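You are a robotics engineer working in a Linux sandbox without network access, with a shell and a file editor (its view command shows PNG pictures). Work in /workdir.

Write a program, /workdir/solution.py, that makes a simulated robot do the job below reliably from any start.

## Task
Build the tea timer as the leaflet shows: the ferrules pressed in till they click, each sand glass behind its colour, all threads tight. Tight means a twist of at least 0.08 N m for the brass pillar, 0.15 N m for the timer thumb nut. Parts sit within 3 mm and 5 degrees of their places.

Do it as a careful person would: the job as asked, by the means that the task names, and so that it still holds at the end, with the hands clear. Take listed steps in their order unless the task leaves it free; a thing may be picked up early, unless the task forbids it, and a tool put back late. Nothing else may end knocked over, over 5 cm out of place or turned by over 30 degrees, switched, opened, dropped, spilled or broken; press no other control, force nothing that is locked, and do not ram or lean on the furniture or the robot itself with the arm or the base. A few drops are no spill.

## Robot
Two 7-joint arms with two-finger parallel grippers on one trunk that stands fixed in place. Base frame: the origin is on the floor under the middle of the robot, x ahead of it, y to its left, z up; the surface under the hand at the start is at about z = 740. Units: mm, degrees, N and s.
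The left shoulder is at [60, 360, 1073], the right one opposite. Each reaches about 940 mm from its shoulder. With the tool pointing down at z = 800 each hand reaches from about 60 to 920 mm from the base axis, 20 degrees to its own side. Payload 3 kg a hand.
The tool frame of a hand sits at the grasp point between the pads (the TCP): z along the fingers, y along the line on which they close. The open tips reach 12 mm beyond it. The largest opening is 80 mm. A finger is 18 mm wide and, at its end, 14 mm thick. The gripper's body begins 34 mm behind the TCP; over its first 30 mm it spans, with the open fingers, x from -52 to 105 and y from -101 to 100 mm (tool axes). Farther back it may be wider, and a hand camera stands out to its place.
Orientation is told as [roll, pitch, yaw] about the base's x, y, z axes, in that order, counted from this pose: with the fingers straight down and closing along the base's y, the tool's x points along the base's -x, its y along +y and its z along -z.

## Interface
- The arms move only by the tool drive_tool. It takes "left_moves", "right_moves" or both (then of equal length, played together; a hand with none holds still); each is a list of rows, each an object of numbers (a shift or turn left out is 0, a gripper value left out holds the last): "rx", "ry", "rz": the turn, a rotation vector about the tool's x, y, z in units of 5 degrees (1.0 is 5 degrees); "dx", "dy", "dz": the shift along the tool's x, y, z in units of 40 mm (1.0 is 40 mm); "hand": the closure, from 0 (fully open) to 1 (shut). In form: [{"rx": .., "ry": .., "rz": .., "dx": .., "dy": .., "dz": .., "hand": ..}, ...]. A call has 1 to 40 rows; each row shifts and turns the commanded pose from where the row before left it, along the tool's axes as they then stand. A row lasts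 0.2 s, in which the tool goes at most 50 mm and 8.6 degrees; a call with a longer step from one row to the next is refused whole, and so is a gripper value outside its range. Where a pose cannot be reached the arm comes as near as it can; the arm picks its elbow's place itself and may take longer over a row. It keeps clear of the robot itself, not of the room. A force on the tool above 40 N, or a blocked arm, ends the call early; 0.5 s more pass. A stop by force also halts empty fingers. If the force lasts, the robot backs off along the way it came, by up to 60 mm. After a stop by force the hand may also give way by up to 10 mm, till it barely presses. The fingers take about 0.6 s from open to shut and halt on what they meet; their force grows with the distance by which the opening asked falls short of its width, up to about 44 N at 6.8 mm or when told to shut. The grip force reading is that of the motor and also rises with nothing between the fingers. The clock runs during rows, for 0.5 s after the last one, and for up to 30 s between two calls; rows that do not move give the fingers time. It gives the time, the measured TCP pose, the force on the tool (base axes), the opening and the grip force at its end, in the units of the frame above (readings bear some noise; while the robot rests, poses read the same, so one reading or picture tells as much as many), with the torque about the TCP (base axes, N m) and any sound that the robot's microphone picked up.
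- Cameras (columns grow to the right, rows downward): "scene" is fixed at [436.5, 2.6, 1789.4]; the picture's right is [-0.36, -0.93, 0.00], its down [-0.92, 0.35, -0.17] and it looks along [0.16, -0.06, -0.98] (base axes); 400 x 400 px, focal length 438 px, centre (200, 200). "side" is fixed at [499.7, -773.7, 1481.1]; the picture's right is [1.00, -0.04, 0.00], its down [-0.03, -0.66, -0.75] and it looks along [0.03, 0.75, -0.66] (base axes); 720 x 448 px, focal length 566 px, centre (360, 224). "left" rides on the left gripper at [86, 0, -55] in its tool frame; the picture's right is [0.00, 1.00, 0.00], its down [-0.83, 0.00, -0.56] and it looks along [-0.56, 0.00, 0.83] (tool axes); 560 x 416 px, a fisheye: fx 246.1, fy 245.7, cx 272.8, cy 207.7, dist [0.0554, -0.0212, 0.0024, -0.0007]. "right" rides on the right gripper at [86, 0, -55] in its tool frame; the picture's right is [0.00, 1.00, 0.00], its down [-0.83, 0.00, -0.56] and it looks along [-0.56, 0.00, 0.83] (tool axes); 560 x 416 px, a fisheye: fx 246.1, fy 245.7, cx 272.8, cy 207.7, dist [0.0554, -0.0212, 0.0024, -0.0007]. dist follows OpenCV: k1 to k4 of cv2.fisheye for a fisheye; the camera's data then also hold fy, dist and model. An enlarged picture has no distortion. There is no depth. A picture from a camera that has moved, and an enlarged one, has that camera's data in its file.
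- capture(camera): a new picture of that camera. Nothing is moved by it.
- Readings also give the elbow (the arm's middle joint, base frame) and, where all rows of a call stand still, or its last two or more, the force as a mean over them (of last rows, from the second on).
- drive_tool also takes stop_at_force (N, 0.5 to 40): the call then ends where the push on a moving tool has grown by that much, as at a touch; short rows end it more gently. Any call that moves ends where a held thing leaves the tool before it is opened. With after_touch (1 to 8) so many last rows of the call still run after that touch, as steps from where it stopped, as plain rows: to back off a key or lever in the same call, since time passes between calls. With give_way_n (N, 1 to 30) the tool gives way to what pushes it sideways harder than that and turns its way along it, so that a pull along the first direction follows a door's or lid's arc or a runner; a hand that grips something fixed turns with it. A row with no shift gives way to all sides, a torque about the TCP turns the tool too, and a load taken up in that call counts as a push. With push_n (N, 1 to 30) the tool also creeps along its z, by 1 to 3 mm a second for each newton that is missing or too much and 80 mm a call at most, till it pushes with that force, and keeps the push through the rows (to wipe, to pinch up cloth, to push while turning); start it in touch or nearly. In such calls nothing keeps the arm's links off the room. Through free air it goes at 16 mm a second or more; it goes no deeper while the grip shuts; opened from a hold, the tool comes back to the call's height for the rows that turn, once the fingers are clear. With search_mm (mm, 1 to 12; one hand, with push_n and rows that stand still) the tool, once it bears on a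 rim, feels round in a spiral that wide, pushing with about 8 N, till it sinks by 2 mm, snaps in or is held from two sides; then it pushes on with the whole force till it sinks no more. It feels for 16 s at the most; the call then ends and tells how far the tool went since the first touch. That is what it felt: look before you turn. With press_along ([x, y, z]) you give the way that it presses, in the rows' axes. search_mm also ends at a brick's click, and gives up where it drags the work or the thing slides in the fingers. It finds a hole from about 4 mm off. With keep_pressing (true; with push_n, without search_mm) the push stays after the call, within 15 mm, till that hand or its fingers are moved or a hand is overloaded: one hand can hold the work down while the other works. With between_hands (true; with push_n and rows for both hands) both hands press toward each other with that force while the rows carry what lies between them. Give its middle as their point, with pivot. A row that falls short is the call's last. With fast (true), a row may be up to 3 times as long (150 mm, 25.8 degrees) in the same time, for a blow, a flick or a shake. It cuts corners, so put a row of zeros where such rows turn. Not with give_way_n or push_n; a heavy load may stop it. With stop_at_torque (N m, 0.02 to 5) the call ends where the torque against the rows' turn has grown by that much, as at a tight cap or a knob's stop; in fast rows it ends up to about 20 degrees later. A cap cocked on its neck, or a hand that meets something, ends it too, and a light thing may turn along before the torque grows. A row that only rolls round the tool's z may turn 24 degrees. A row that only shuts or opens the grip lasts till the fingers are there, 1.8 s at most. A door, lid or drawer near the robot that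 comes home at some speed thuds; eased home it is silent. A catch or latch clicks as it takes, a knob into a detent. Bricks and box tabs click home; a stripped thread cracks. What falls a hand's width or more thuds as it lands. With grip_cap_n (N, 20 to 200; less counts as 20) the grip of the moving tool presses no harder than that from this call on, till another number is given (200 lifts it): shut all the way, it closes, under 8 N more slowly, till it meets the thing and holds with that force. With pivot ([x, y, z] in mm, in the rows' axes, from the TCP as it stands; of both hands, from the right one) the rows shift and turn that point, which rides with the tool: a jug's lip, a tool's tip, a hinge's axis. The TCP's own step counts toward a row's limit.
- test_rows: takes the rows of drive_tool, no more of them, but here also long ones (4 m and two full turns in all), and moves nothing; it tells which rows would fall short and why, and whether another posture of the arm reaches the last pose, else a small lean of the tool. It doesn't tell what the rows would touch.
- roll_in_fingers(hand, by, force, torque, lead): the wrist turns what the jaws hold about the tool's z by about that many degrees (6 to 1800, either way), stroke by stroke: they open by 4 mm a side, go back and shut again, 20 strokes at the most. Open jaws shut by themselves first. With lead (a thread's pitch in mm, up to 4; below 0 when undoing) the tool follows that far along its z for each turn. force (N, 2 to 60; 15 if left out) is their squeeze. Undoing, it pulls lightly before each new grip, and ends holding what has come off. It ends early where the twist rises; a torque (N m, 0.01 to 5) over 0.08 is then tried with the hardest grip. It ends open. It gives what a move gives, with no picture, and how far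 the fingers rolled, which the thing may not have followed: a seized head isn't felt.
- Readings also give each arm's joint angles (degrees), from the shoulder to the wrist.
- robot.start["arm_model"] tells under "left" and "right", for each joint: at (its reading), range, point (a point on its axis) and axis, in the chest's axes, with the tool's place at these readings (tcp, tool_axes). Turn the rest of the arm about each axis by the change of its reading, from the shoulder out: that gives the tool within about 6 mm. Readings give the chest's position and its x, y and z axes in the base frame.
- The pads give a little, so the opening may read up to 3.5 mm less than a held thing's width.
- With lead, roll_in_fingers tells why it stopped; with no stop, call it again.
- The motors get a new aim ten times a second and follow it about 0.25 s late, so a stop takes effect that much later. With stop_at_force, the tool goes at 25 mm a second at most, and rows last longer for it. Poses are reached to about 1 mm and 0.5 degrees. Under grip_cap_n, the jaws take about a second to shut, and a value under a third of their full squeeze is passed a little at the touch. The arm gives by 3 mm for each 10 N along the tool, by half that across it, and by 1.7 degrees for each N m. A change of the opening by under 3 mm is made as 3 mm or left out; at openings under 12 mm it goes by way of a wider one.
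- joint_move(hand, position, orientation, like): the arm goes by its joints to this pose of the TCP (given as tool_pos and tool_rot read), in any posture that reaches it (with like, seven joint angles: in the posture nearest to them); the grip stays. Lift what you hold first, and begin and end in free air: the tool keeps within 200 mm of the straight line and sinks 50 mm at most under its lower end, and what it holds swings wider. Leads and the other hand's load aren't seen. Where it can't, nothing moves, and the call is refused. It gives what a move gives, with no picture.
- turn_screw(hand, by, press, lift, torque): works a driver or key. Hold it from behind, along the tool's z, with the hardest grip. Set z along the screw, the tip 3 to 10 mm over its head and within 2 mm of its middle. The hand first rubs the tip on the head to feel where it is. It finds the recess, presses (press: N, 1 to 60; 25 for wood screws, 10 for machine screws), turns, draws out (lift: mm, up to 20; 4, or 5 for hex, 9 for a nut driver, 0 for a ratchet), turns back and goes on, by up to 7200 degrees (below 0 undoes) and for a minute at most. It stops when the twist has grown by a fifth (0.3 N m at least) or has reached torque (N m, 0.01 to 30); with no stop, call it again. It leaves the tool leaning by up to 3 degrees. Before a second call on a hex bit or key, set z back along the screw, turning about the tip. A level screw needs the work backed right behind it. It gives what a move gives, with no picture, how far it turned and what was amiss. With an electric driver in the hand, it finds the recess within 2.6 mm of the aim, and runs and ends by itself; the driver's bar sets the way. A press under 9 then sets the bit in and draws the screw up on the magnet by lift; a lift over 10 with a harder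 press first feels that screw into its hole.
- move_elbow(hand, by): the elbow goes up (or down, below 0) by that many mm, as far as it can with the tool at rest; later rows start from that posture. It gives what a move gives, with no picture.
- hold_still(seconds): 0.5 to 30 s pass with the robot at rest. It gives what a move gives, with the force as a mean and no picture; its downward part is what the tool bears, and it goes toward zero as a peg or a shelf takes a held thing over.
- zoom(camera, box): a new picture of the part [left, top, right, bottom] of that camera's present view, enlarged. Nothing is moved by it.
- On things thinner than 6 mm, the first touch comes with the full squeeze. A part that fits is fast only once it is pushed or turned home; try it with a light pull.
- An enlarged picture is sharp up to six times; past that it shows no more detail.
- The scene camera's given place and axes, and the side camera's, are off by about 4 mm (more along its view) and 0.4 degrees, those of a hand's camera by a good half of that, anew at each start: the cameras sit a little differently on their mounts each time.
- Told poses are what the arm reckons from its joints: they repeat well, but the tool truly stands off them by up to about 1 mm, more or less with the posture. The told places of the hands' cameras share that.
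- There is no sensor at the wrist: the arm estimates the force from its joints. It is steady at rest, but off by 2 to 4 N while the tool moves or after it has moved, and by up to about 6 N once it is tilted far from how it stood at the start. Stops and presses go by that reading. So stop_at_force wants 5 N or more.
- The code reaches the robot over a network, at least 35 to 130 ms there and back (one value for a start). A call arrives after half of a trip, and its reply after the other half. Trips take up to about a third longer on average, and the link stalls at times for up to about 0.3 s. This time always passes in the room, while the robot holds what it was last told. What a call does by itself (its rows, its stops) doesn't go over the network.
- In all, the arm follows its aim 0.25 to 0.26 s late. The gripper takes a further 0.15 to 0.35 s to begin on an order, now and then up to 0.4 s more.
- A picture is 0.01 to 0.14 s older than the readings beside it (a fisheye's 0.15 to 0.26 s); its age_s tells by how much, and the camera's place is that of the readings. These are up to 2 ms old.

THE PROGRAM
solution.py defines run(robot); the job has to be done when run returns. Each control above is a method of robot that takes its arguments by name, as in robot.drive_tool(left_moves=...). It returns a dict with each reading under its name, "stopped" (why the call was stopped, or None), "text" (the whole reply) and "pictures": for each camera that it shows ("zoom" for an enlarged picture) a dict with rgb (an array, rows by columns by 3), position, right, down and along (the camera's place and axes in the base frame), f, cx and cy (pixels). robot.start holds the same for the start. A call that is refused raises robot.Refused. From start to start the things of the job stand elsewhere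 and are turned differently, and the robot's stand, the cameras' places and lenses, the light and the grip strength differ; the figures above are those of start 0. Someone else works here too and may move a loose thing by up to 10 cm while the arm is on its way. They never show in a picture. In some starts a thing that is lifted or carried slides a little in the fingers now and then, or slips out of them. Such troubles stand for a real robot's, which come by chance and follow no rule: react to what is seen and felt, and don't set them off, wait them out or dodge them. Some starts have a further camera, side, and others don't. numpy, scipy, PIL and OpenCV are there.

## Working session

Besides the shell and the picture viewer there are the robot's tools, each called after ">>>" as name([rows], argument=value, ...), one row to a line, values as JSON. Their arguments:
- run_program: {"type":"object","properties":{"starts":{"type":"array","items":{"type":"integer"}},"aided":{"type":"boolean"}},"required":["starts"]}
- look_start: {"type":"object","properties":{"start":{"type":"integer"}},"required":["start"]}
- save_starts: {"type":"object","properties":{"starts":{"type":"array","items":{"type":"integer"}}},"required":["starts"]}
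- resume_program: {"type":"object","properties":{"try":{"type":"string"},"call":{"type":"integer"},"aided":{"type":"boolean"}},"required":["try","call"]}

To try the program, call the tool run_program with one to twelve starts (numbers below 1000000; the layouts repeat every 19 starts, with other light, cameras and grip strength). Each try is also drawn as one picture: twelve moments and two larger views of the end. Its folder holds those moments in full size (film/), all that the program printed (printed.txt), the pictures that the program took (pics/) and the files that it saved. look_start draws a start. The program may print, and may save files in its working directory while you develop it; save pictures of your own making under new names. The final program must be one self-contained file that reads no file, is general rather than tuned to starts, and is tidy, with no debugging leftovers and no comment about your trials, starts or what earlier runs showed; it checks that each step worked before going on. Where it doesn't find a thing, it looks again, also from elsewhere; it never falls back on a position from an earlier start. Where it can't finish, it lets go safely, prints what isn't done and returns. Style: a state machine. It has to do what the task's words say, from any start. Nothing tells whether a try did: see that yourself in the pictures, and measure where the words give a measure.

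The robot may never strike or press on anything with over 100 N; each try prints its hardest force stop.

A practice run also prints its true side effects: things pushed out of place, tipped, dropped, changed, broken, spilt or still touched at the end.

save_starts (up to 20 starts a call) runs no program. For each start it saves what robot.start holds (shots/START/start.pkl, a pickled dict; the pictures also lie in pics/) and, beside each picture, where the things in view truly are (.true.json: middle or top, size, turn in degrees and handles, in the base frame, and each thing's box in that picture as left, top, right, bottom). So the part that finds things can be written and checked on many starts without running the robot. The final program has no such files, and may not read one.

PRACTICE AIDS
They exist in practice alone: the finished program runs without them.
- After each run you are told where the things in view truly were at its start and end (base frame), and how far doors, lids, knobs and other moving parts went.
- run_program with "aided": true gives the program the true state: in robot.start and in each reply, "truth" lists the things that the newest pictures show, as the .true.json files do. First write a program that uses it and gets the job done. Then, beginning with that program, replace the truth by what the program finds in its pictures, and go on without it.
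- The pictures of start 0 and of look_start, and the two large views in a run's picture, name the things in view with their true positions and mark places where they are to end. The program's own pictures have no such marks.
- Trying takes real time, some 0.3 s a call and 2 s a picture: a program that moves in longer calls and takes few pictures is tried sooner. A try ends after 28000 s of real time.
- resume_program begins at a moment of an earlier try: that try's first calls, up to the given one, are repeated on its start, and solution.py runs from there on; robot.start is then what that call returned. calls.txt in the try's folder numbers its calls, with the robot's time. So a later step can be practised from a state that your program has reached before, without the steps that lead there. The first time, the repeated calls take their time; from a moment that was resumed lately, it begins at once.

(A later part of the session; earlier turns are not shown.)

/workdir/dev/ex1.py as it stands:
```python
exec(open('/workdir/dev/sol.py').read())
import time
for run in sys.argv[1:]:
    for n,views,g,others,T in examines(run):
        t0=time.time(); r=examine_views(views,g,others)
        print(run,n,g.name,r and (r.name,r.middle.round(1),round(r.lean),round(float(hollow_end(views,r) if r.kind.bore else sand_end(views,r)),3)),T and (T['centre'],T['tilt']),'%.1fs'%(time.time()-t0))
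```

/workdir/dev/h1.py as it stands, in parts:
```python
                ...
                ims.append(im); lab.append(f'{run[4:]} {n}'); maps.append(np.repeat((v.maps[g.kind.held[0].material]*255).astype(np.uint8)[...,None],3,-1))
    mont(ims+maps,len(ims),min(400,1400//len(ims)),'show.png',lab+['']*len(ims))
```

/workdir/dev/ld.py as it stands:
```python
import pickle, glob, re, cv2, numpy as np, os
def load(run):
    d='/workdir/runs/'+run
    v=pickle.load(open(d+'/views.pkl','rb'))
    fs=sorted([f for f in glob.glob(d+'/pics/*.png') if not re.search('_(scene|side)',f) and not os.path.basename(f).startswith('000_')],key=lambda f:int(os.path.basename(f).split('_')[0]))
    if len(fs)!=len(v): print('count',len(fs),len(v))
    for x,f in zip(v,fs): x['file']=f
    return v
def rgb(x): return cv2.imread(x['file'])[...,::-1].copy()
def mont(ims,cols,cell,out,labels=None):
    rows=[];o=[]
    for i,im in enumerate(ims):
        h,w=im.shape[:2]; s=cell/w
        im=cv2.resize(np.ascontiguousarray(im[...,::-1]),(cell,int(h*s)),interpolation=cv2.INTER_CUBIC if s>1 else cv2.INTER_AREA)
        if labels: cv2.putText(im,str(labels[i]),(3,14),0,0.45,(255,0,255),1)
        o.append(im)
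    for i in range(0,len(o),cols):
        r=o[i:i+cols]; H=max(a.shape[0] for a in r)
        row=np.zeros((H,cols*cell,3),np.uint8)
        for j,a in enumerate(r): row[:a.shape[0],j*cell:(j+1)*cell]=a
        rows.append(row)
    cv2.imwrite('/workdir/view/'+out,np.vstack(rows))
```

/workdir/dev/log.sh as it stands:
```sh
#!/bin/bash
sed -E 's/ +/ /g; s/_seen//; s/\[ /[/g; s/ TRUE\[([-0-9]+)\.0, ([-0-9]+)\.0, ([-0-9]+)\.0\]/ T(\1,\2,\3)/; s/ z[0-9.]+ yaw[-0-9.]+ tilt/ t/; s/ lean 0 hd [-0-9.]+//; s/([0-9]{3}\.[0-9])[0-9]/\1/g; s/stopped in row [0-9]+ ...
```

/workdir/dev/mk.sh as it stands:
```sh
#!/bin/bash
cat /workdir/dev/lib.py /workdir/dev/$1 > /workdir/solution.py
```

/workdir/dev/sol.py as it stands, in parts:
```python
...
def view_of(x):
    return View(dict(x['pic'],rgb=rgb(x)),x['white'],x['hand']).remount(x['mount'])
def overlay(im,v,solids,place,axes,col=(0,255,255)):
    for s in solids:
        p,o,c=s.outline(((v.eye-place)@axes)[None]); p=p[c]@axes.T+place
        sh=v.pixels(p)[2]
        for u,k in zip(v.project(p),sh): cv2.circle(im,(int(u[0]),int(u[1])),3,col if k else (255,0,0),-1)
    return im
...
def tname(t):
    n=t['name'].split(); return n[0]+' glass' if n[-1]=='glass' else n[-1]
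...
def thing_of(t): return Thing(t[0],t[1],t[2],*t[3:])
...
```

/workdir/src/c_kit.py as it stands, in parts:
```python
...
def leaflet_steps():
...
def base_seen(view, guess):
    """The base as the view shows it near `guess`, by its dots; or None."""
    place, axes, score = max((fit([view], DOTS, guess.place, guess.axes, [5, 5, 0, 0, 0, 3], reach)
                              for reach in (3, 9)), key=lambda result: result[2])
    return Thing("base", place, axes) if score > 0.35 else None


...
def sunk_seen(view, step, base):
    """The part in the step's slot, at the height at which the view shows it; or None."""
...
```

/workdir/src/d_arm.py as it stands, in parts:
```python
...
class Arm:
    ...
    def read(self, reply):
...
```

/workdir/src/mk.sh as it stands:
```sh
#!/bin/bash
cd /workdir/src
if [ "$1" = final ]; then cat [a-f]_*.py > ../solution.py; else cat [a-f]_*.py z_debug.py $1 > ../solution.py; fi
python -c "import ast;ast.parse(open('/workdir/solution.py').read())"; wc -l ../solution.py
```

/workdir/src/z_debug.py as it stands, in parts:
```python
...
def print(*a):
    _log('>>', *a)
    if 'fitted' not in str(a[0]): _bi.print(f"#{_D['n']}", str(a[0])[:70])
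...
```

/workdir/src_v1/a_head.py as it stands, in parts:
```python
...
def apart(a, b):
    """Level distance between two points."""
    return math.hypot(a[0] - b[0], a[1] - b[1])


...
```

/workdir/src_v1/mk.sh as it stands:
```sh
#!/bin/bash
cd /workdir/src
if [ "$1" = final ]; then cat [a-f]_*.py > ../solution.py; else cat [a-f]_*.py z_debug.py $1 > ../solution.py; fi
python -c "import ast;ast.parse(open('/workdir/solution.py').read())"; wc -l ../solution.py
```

```bash
cd /workdir; src/mk.sh; cat dev/ex3.py dev/ex4.py; python dev/ex1.py 019_start8 019_start7 018_start17 018_start8 018_start7 017_start7 017_start25 017_start20 2>&1 | cut -c1-170
```

```text
1764 ../solution.py
exec(open('/workdir/dev/sol.py').read())
import time
runs=sorted(os.path.basename(d) for d in glob.glob('/workdir/runs/0*') if os.path.exists(d+'/views.pkl') and os.path.basename(d)>='016')
out=[]
for run in runs:
    for n,views,g,others,T in examines(run):
        if not g.kind.bore or T is None or np.linalg.norm(T['centre']-g.middle)>40: continue
        kind=g.kind; mid=np.array(T['centre'])
        poses=attitudes(kind); t0=time.time()
        sc=contrast(views,kind.whole,mid-poses[:,:,2]*kind.height/2,poses,(1.0,2.0))
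        res=[]
        for lo,hi in((0,20),(20,70),(70,110),(110,160),(160,181)):
            lean=np.degrees(np.arccos(np.clip(poses[:,2,2],-1,1))); idx=np.where((lean>=lo-1)&(lean<hi-1))[0]
            best=None
            for i in idx[np.argsort(-sc[idx])[:3]]:
                p,a,s=fit(views,kind.whole,mid-poses[i,:,2]*kind.height/2,poses[i],[2,2,2,8,8,0],3,poses[i],kind.height/2)
                if best is None or s>best[0]: best=(s,Thing(g.name,p,a))
            res.append('%.2f@%3.0f'%(best[0],best[1].lean))
        print(run[:3],run[9:],n,g.name[:3],'tilt',T['tilt'],'z',T['centre'][2],' '.join(res))
exec(open('/workdir/dev/sol.py').read())
for n,views,g,others,T in examines('019_start8'):
    if n!=590: continue
    kind=g.kind; mid=np.array(T['centre'])
    for hd in range(0,360,20):
        A=about_z(hd)@turn([0,90,0])
        s0=contrast(views,kind.whole,(mid-A[:,2]*8.5)[None],A,(1.0,2.0))[0]
        p,a,s=fit(views,kind.whole,mid-A[:,2]*8.5,A,[2,2,2,8,8,0],3,A,8.5); t=Thing('nut',p,a)
        print(hd,'%.2f -> %.2f'%(s0,s),round(t.lean),round(heading(a[:,2])),t.middle.round(1),round(hollow_end(views,t),2), ['%.2f'%contrast([v],kind.whole,p[None],a,(0.8,))[0] for v in views])
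019_start8 239 ferrule ('ferrule', array([435.2, 217.1, 749. ]), 0, 0.252) ([434.0, 218.0, 749.0], 0) 4.4s
019_start8 287 ferrule ('ferrule', array([443.6, 242.8, 749. ]), 0, 0.262) ([443.0, 243.0, 749.0], 0) 4.3s
019_start8 590 nut ('nut', array([712.3, 109.2, 868. ]), 19, 0.208) ([712.0, 110.0, 870.0], 90) 3.6s
019_start8 785 nut ('nut', array([ 517.3, -198. ,  751.2]), 93, 0.086) ([517.0, -198.0, 751.0], 90) 2.8s
019_start8 813 nut ('nut', array([421.2, -58.2, 748.5]), 0, 0.202) ([421.0, -58.0, 748.0], 0) 3.2s
019_start7 169 pillar ('pillar', array([ 420.6, -160.1,  794. ]), 0, 0.0) ([420.0, -160.0, 794.0], 0) 0.9s
019_start7 252 ferrule ('ferrule', array([478.5, 160.8, 749. ]), 0, 0.261) ([478.0, 161.0, 749.0], 0) 3.0s
019_start7 513 bar None ([636.0, 76.0, 852.0], 0) 3.3s
019_start7 550 bar None ([636.0, 76.0, 852.0], 0) 3.1s
019_start7 586 bar None ([636.0, 76.0, 852.0], 0) 0.1s
019_start7 623 bar None ([636.0, 76.0, 852.0], 0) 0.7s
019_start7 660 nut ('nut', array([882.4,  65.9, 857.1]), 79, 0.113) ([641.0, 246.0, 748.0], 0) 2.8s
019_start7 704 nut ('nut', array([884.6,  66.9, 855.5]), 88, 0.101) ([641.0, 246.0, 748.0], 0) 2.7s
019_start7 716 bar None ([636.0, 76.0, 852.0], 0) 2.2s
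019_start7 783 nut None ([641.0, 246.0, 748.0], 0) 2.4s
019_start7 819 bar None ([636.0, 76.0, 852.0], 0) 2.3s
019_start7 855 nut ('nut', array([641.4, 246.4, 749.6]), 6, 0.189) ([641.0, 246.0, 748.0], 0) 1.9s
019_start7 869 bar None ([636.0, 76.0, 852.0], 0) 0.1s
019_start7 905 bar None ([636.0, 76.0, 852.0], 0) 2.2s
018_start17 232 ferrule ('ferrule', array([600.6, 179.2, 749. ]), 0, 0.24) ([600.0, 179.0, 749.0], 0) 3.1s
018_start7 235 ferrule ('ferrule', array([608.5, 232. , 749. ]), 0, 0.261) ([608.0, 232.0, 749.0], 0) 3.5s
018_start7 327 ferrule ('ferrule', array([503.1, 159.8, 753.7]), 91, 0.081) ([503.0, 160.0, 754.0], 90) 3.2s
018_start7 355 ferrule ('ferrule', array([480.2, 238.1, 749. ]), 0, 0.196) ([480.0, 238.0, 749.0], 0) 3.1s
018_start7 517 bar ('bar', array([433.3, -17.3, 747.2]), 0, 0.0) ([433.0, -17.0, 747.0], 0) 2.0s
018_start7 584 bar None ([634.0, 76.0, 852.0], 0) 0.1s
018_start7 620 bar None ([634.0, 76.0, 852.0], 0) 0.1s
018_start7 657 bar None ([634.0, 76.0, 852.0], 0) 0.5s
018_start7 693 nut None ([641.0, 246.0, 748.0], 0) 2.8s
018_start7 729 bar None ([634.0, 76.0, 852.0], 0) 0.1s
018_start7 765 nut ('nut', array([641.5, 246.2, 748.5]), 0, 0.194) ([641.0, 246.0, 748.0], 0) 2.2s
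018_start7 778 bar ('bar', array([629.7,  74.6, 863.5]), 9, 0.0) ([634.0, 76.0, 852.0], 0) 3.4s
018_start7 814 bar None ([634.0, 76.0, 852.0], 0) 0.1s
018_start7 850 bar None ([634.0, 76.0, 852.0], 0) 0.3s
018_start7 886 bar None ([634.0, 76.0, 852.0], 0) 0.1s
018_start7 922 bar None ([634.0, 76.0, 852.0], 0) 0.1s
017_start7 125 nut ('nut', array([434.7, 175.8, 751.2]), 89, 0.086) ([434.0, 176.0, 751.0], 90) 3.1s
017_start7 152 nut ('nut', array([ 422. , -160.5,  751.1]), 91, 0.013) ([421.0, -160.0, 751.0], 90) 3.3s
017_start7 180 nut ('nut', array([ 498.6, -181.3,  748.5]), 0, 0.132) ([498.0, -181.0, 748.0], 0) 3.3s
017_start7 229 nut ('nut', array([ 509.3, -168.1,  751.2]), 93, 0.074) ([509.0, -167.0, 751.0], 90) 3.0s
017_start7 257 nut ('nut', array([ 498.3, -181.8,  748.5]), 0, 0.213) ([498.0, -181.0, 748.0], 0) 3.1s
017_start7 326 ferrule ('ferrule', array([498.2, 203. , 749. ]), 0, 0.196) ([498.0, 203.0, 749.0], 0) 3.8s
017_start7 338 nut None ([641.0, 246.0, 748.0], 0) 1.5s
017_start7 375 nut ('nut', array([ 420.1, -161.3,  748.5]), 0, 0.205) ([420.0, -161.0, 748.0], 0) 3.3s
017_start7 423 ferrule ('ferrule', array([441.4, 194.1, 749. ]), 0, 0.262) ([441.0, 195.0, 749.0], 0) 3.4s
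017_start7 491 ferrule ('ferrule', array([437.7,  15.8, 753.6]), 90, 0.085) ([437.0, 16.0, 754.0], 90) 4.4s
017_start7 517 ferrule ('ferrule', array([437.9,  82.7, 753.5]), 90, 0.015) ([438.0, 83.0, 753.0], 90) 3.3s
017_start7 545 ferrule ('ferrule', array([441.6,  80.7, 749. ]), 0, 0.261) ([441.0, 81.0, 749.0], 0) 3.9s
017_start7 595 ferrule ('ferrule', array([411.4, 103.6, 749. ]), 0, 0.196) ([411.0, 104.0, 749.0], 0) 4.1s
017_start7 666 red glass ('red glass', array([609.2, 196.7, 750.2]), 90, 0.001) ([608.0, 197.0, 750.0], 90) 0.5s
017_start7 703 red glass ('red glass', array([609.1, 196.7, 750.3]), 90, 0.001) ([608.0, 197.0, 750.0], 90) 0.4s
017_start7 740 red glass ('red glass', array([608.8, 196.7, 750.6]), 89, 0.001) ([608.0, 197.0, 750.0], 90) 0.5s
017_start7 777 red glass ('red glass', array([608.6, 196.3, 750.4]), 90, 0.001) ([608.0, 197.0, 750.0], 90) 0.5s
017_start7 814 red glass ('red glass', array([608.1, 197. , 750.3]), 90, 0.003) ([608.0, 197.0, 750.0], 90) 0.6s
017_start7 851 red glass ('red glass', array([609. , 196.6, 750.3]), 90, 0.002) ([608.0, 197.0, 750.0], 90) 0.6s
017_start7 888 red glass ('red glass', array([608.5, 196.4, 750.2]), 90, -0.0) ([608.0, 197.0, 750.0], 90) 0.5s
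017_start7 926 red glass ('red glass', array([608.5, 196.4, 750. ]), 90, -0.001) ([608.0, 197.0, 750.0], 90) 0.5s
017_start7 964 red glass ('red glass', array([609.2, 196.9, 750.2]), 90, 0.001) ([608.0, 197.0, 750.0], 90) 0.5s
017_start7 1001 red glass ('red glass', array([608.4, 197.1, 750.1]), 90, 0.001) ([608.0, 197.0, 750.0], 90) 0.7s
017_start25 165 bar None ([639.0, -141.0, 758.0], 90) 0.2s
017_start25 210 bar None ([639.0, -141.0, 758.0], 90) 1.1s
017_start25 247 bar None ([639.0, -141.0, 758.0], 90) 0.5s
017_start25 283 bar None ([639.0, -141.0, 758.0], 90) 0.2s
017_start25 319 bar None ([639.0, -141.0, 758.0], 90) 0.4s
017_start25 355 bar None ([639.0, -141.0, 758.0], 90) 0.1s
017_start25 391 bar None ([639.0, -141.0, 758.0], 90) 0.1s
017_start25 427 bar None ([639.0, -141.0, 758.0], 90) 0.8s
017_start25 463 bar None ([639.0, -141.0, 758.0], 90) 1.7s
017_start20 125 ferrule ('ferrule', array([372.3, -53.1, 753.7]), 91, 0.076) ([372.0, -52.0, 754.0], 90) 4.6s
017_start20 153 ferrule ('ferrule', array([418.9,  57.1, 749. ]), 0, 0.257) ([418.0, 58.0, 749.0], 0) 3.9s
017_start20 222 nut ('nut', array([ 404.2, -246.3,  748.5]), 0, 0.225) ([404.0, -246.0, 748.0], 0) 2.8s
017_start20 273 nut ('nut', array([ 498.4, -229.9,  751.1]), 92, 0.082) ([498.0, -229.0, 751.0], 90) 3.0s
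017_start20 301 nut ('nut', array([ 523.4, -262.3,  748.5]), 0, 0.223) ([523.0, -261.0, 748.0], 0) 4.0s
017_start20 349 nut ('nut', array([ 523.7, -262.8,  749.4]), 5, 0.224) ([523.0, -261.0, 748.0], 0) 3.8s
017_start20 417 pillar ('pillar', array([ 633.2, -112.3,  748.9]), 90, 0.045) ([633.0, -111.0, 749.0], 90) 1.0s
017_start20 454 pillar ('pillar', array([ 633. , -112.5,  748.9]), 90, 0.119) ([633.0, -111.0, 749.0], 90) 1.0s
017_start20 491 pillar ('pillar', array([ 632.9, -112.6,  748.8]), 90, 0.074) ([633.0, -111.0, 749.0], 90) 1.0s
017_start20 528 pillar ('pillar', array([ 632.9, -112.6,  748.7]), 90, 0.195) ([633.0, -111.0, 749.0], 90) 1.0s
017_start20 565 pillar ('pillar', array([ 632.9, -112.6,  748.7]), 90, 0.075) ([633.0, -111.0, 749.0], 90) 1.2s
017_start20 602 pillar ('pillar', array([ 633. , -112.6,  748.9]), 90, 0.127) ([633.0, -111.0, 749.0], 90) 1.5s
017_start20 639 pillar ('pillar', array([ 632.8, -112.5,  748.9]), 90, 0.089) ([633.0, -111.0, 749.0], 90) 1.5s
017_start20 676 pillar ('pillar', array([ 633. , -112.6,  748.9]), 90, 0.106) ([633.0, -111.0, 749.0], 90) 1.4s
017_start20 713 pillar ('pillar', array([ 633.1, -112.4,  749. ]), 91, 0.069) ([633.0, -111.0, 749.0], 90) 1.1s
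017_start20 750 pillar ('pillar', array([ 633. , -112.5,  748.8]), 90, 0.153) ([633.0, -111.0, 749.0], 90) 1.0s
```

```bash
cd /workdir; dev/log.sh 019_start7 | awk '/#48[0-9]/{f=1} f' | head -50 | cut -c1-190
```

```text
 #487 glasses: True [1.0, 1.0, 1.0]
 #489 held: foot [0.04 0. 12.75] -> [1.58 0.02 14.78] turn [0. 0.01 0.04] gap 35.7 mid[564.6 68.61 908.3] sc0.60,0.76 T(565,70,910) t0
 #493 1035s bring: miss [0.59 -0.18 0.39] off [-0.59 -0.18] lean 0.3
 #495 1041s insert: INSPECT
 #500 base: [629.4 74.86] -86.05 sc0.86 T(629,75,756) z740.0 yaw-86.
 #500 sunk: bar mid[635.4 75.62 855.7] z848.2 T(636,76,852) t0 sc0.86
 #500 1046s inspect: CHOOSE right
 #500 1046s choose: EXAMINE
 #513 examine_views: None sc0.66 T(636,76,852) t0
>> examine: no bar lies where one was thought to be
 #537 1106s survey: base(629,75) nut(489,103) nut(641,249) board(743,-18) leafl(920,40) holde(661,372) bar(631,76,866,l10?) cpu14
 #537 1106s calibrate: CHOOSE
 #537 1106s choose: EXAMINE
 #550 examine_views: None sc0.65 T(636,76,852) t0
>> examine: no bar lies where one was thought to be
 #574 1177s survey: base(629,75) nut(489,103) nut(641,249) board(743,-18) leafl(920,40) holde(661,372) bar(880,-124,782,l30?) cpu14
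 #574 1177s calibrate: CHOOSE
 #574 1177s choose: EXAMINE
 #586 examine_views: None sc0.05 T(636,76,852) t0
>> examine: no bar lies where one was thought to be
 #611 1245s survey: base(629,75) nut(489,103) board(743,-18) holde(658,364) leafl(920,40) bar(899,1,796,l40?) nut(880,65,855,l0?) cpu14
 #611 1245s calibrate: CHOOSE
 #611 1245s choose: EXAMINE
 #623 examine_views: None sc0.25 T(636,76,852) t0
>> examine: no bar lies where one was thought to be
 #647 1312s survey: base(629,75) nut(489,103) board(743,-18) nut(880,65,855,l0?) bar(918,-553) holde(659,364) leafl(920,40) cpu9
 #647 1312s calibrate: CHOOSE
 #647 1312s choose: EXAMINE
 #660 examine_views: nut mid[882.4 65.93 857.0] z855.5 lean 79 hd -151.7 T(641,246,748) t0 sc0.45 way 0.113
 #660 1339s choose: RESCUE
 #665 1358 drive p[877.5, 62.6, 888.2] F[0.7, -1.0, 0.5] gap 36.0 TOUCH row 5 
 #666 1359 drive p[877.9, 62.5, 887.8] F[0.5, -0.4, 1.4] gap 35.7 TOUCH row 4 
>> rescue: the left arm was stopped: the force on the tool changed by as much as was asked; the commanded pose now lies on the row's line, as far along as the tool got
 #692 1399s survey: base(629,75) nut(489,103) board(743,-18) nut(890,70,857,l79?) leafl(920,40) holde(659,364) bar(631,126,852,l0?) cpu15
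 #692 1399s calibrate: CHOOSE
 #692 1399s choose: EXAMINE
 #704 examine_views: nut mid[884.5 66.86 855.5] z855.3 lean 88 hd -151.2 T(641,246,748) t0 sc0.44 way 0.101
 #704 1431s choose: EXAMINE
 #716 examine_views: None sc0.32 T(636,76,852) t0
>> examine: no bar lies where one was thought to be
 #740 1494s survey: base(629,75) nut(489,103) board(743,-18) nut(892,71) leafl(920,40) holde(659,364) bar(623,101,873,l30?) cpu11
 #740 1494s calibrate: CHOOSE
 #740 1494s choose: RESCUE
 #744 1515 drive p[884.7, 66.2, 875.9] F[0.5, 0.0, -0.7] gap 41.8 TOUCH row 7 
 #745 1516 drive p[884.3, 67.0, 873.7] F[0.9, -0.1, -0.2] gap 41.8 TOUCH row 3 
>> rescue: the left arm was stopped: the force on the tool changed by as much as was asked; the commanded pose now lies on the row's line, as far along as the tool got
 #771 1552s survey: base(629,75) nut(489,103) board(743,-18) nut(892,71,856,l88?) bar(623,101,873,l30?) leafl(920,40) holde(659,364) cpu5
 #771 1552s calibrate: CHOOSE
 #771 1552s choose: EXAMINE
 #783 examine_views: None sc0.44 T(641,246,748) t0
```

```bash
cd /workdir; cat > dev/i1.py <<'EOF'
exec(open('/workdir/dev/sol.py').read())
runs=[os.path.basename(r) for r in sorted(glob.glob('/workdir/runs/01[6-9]_*')) if os.path.exists(r+'/views.pkl')]
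def inspects(runs):
    for run in runs:
        for x in load(run):
            if x['state']=='inspect' and x['caller']=='measure_base':
                v=view_of(x); step=next(s for s in leaflet_steps() if (s.name,s.along)==x['step'])
                base=base_seen(v,thing_of(next(t for t in x['things'] if t[0]=='base')))
                if base is None: continue
                T=min([t for t in x['truth'] if tname(t)==step.name],key=lambda t:apart(t['centre'],step.on(base).place),default=None)
                yield run,x,v,step,base,T
if __name__=='__main__':
    import collections; E=collections.defaultdict(list)
    for run,x,v,step,base,T in inspects(runs):
        if T is None: continue
        kind=KINDS[step.name]; out=[]
        for d in (0.4,1.0,2.0):
            doubt=[d,d,4,.5,.5,.3*bool(kind.period)]
            F=[fit([v],kind.sunk,step.on(base,h).place,base.axes,doubt,3) for h in np.arange(step.home,step.entry+4,4.0)]
            p,a,s=max(F,key=lambda r:r[2]); out+=[p[2]-T['foot_top_z'][0],s]
        E[step.name].append(out)
        if step.name=='bar' or abs(out[0])>1.8: print(run,x['n'],step.name,x['side'],np.array(out),T['tilt'], (np.array(T['centre'])-step.on(base).middle)@base.axes)
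    for k,e in E.items(): e=np.array(e); print(k,len(e),'mean',e.mean(0),'sd',e.std(0)[::2],'max',e.max(0)[::2],'min sc',e.min(0)[1::2])
EOF
python dev/i1.py
```

```text
017_start2 373 yellow glass right [1.89 0.98 1.96 0.98 1.65 0.98] 0 [-0.37  1.44  0.  ]
017_start2 430 bar right [-0.31  0.74 -0.02  0.74 -0.28  0.76] 0 [0.   0.47 0.5 ]
018_start1 148 pillar right [-1.87  0.56 -1.98  0.57 -2.34  0.59] 0 [ 0.03 -1.29  0.  ]
018_start1 368 bar right [-0.87  0.73 -0.7   0.75 -0.7   0.74] 0 [-0.92 -0.71  0.5 ]
018_start17 468 bar right [-0.69  0.85 -0.57  0.82 -0.41  0.79] 0 [0.4  0.93 0.5 ]
018_start20 377 bar right [-0.09  0.8   0.14  0.77  0.05  0.74] 0 [0.51 0.38 0.5 ]
018_start5 464 bar right [0.12 0.76 0.32 0.72 0.41 0.7 ] 0 [-0.03  0.51  0.5 ]
018_start7 176 ferrule left [1.98 0.9  2.95 0.97 5.03 1.  ] 0 [-0.1   0.19  1.  ]
018_start7 548 bar left [-0.33  0.81 -0.12  0.79 -0.12  0.77] 0 [ 0.18 -1.11  0.5 ]
019_start42 504 bar right [-0.6   0.76 -0.4   0.78 -0.12  0.77] 0 [0.35 0.25 0.5 ]
019_start44 379 bar right [-0.24  0.64 -0.04  0.69  0.05  0.66] 0 [-0.56 -1.41  0.5 ]
019_start48 451 bar right [0.77 0.59 0.38 0.67 0.55 0.63] 0 [ 0.23 -1.    0.5 ]
019_start5 472 bar right [0.48 0.62 0.58 0.64 1.   0.69] 0 [0.48 0.1  0.5 ]
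019_start51 437 bar right [0.25 0.67 0.24 0.67 0.27 0.72] 0 [-0.83 -1.64  0.5 ]
019_start56 377 bar right [-0.81  0.66 -0.44  0.71 -0.29  0.68] 0 [-0.96 -0.75  0.5 ]
019_start7 320 ferrule right [1.88 0.95 1.83 0.95 3.28 0.97] 0 [-0.48  0.11  1.  ]
019_start7 500 bar right [4.22 0.52 5.41 0.57 5.52 0.55] 0 [-0.69  0.62  0.5 ]
019_start8 483 bar left [0.6  0.58 0.03 0.58 0.08 0.58] 0 [-1.6  -0.09  0.5 ]
019_start8 554 nut left [4.22 0.02 4.28 0.02 4.21 0.02] 90 [-19.71  -4.37   2.5 ]
pillar 60 mean [-0.35  0.64 -0.96  0.65 -1.48  0.67] sd [0.58 0.63 0.78] max [0.67 0.73 0.46] min sc [0.45 0.46 0.5 ]
ferrule 90 mean [0.82 0.91 1.76 0.95 2.99 0.97] sd [0.35 0.37 0.81] max [1.98 2.95 5.18] min sc [0.74 0.81 0.87]
green glass 15 mean [0.75 0.85 0.96 0.85 1.05 0.85] sd [0.43 0.51 0.54] max [1.4  1.64 1.82] min sc [0.65 0.65 0.66]
yellow glass 15 mean [0.87 0.85 0.85 0.85 0.86 0.85] sd [0.56 0.62 0.63] max [1.89 1.96 1.69] min sc [0.52 0.53 0.52]
red glass 15 mean [0.58 0.9  0.59 0.9  0.61 0.9 ] sd [0.65 0.83 0.99] max [1.46 1.54 1.47] min sc [0.61 0.61 0.62]
bar 14 mean [0.18 0.7  0.34 0.71 0.43 0.7 ] sd [1.23 1.45 1.47] max [4.22 5.41 5.52] min sc [0.52 0.57 0.55]
nut 49 mean [-0.55  0.88 -0.19  0.89 -0.04  0.88] sd [0.81 1.01 1.29] max [4.22 4.28 4.21] min sc [0.02 0.02 0.02]
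```

```bash
cd /workdir; cat > dev/i2.py <<'EOF'
exec(open('/workdir/dev/i1.py').read().split("if __name__")[0])
ims=[];maps=[];lab=[]
for run,x,v,step,base,T in inspects(['019_start7','019_start48','019_start8']):
    if step.name=='bar':
        r=sunk_seen(v,step,base); t=step.on(base)
        im=overlay(rgb(x),v,t.kind.sunk,t.place,t.axes,(255,0,255)); overlay(im,v,t.kind.sunk,r.place,r.axes)
        ims.append(im); lab.append(run); maps.append(np.repeat((v.maps['walnut']*255).astype(np.uint8)[...,None],3,-1))
mont(ims+maps,3,460,'show.png',lab+['']*3)
EOF
python dev/i2.py
```

```text
(no output)
```

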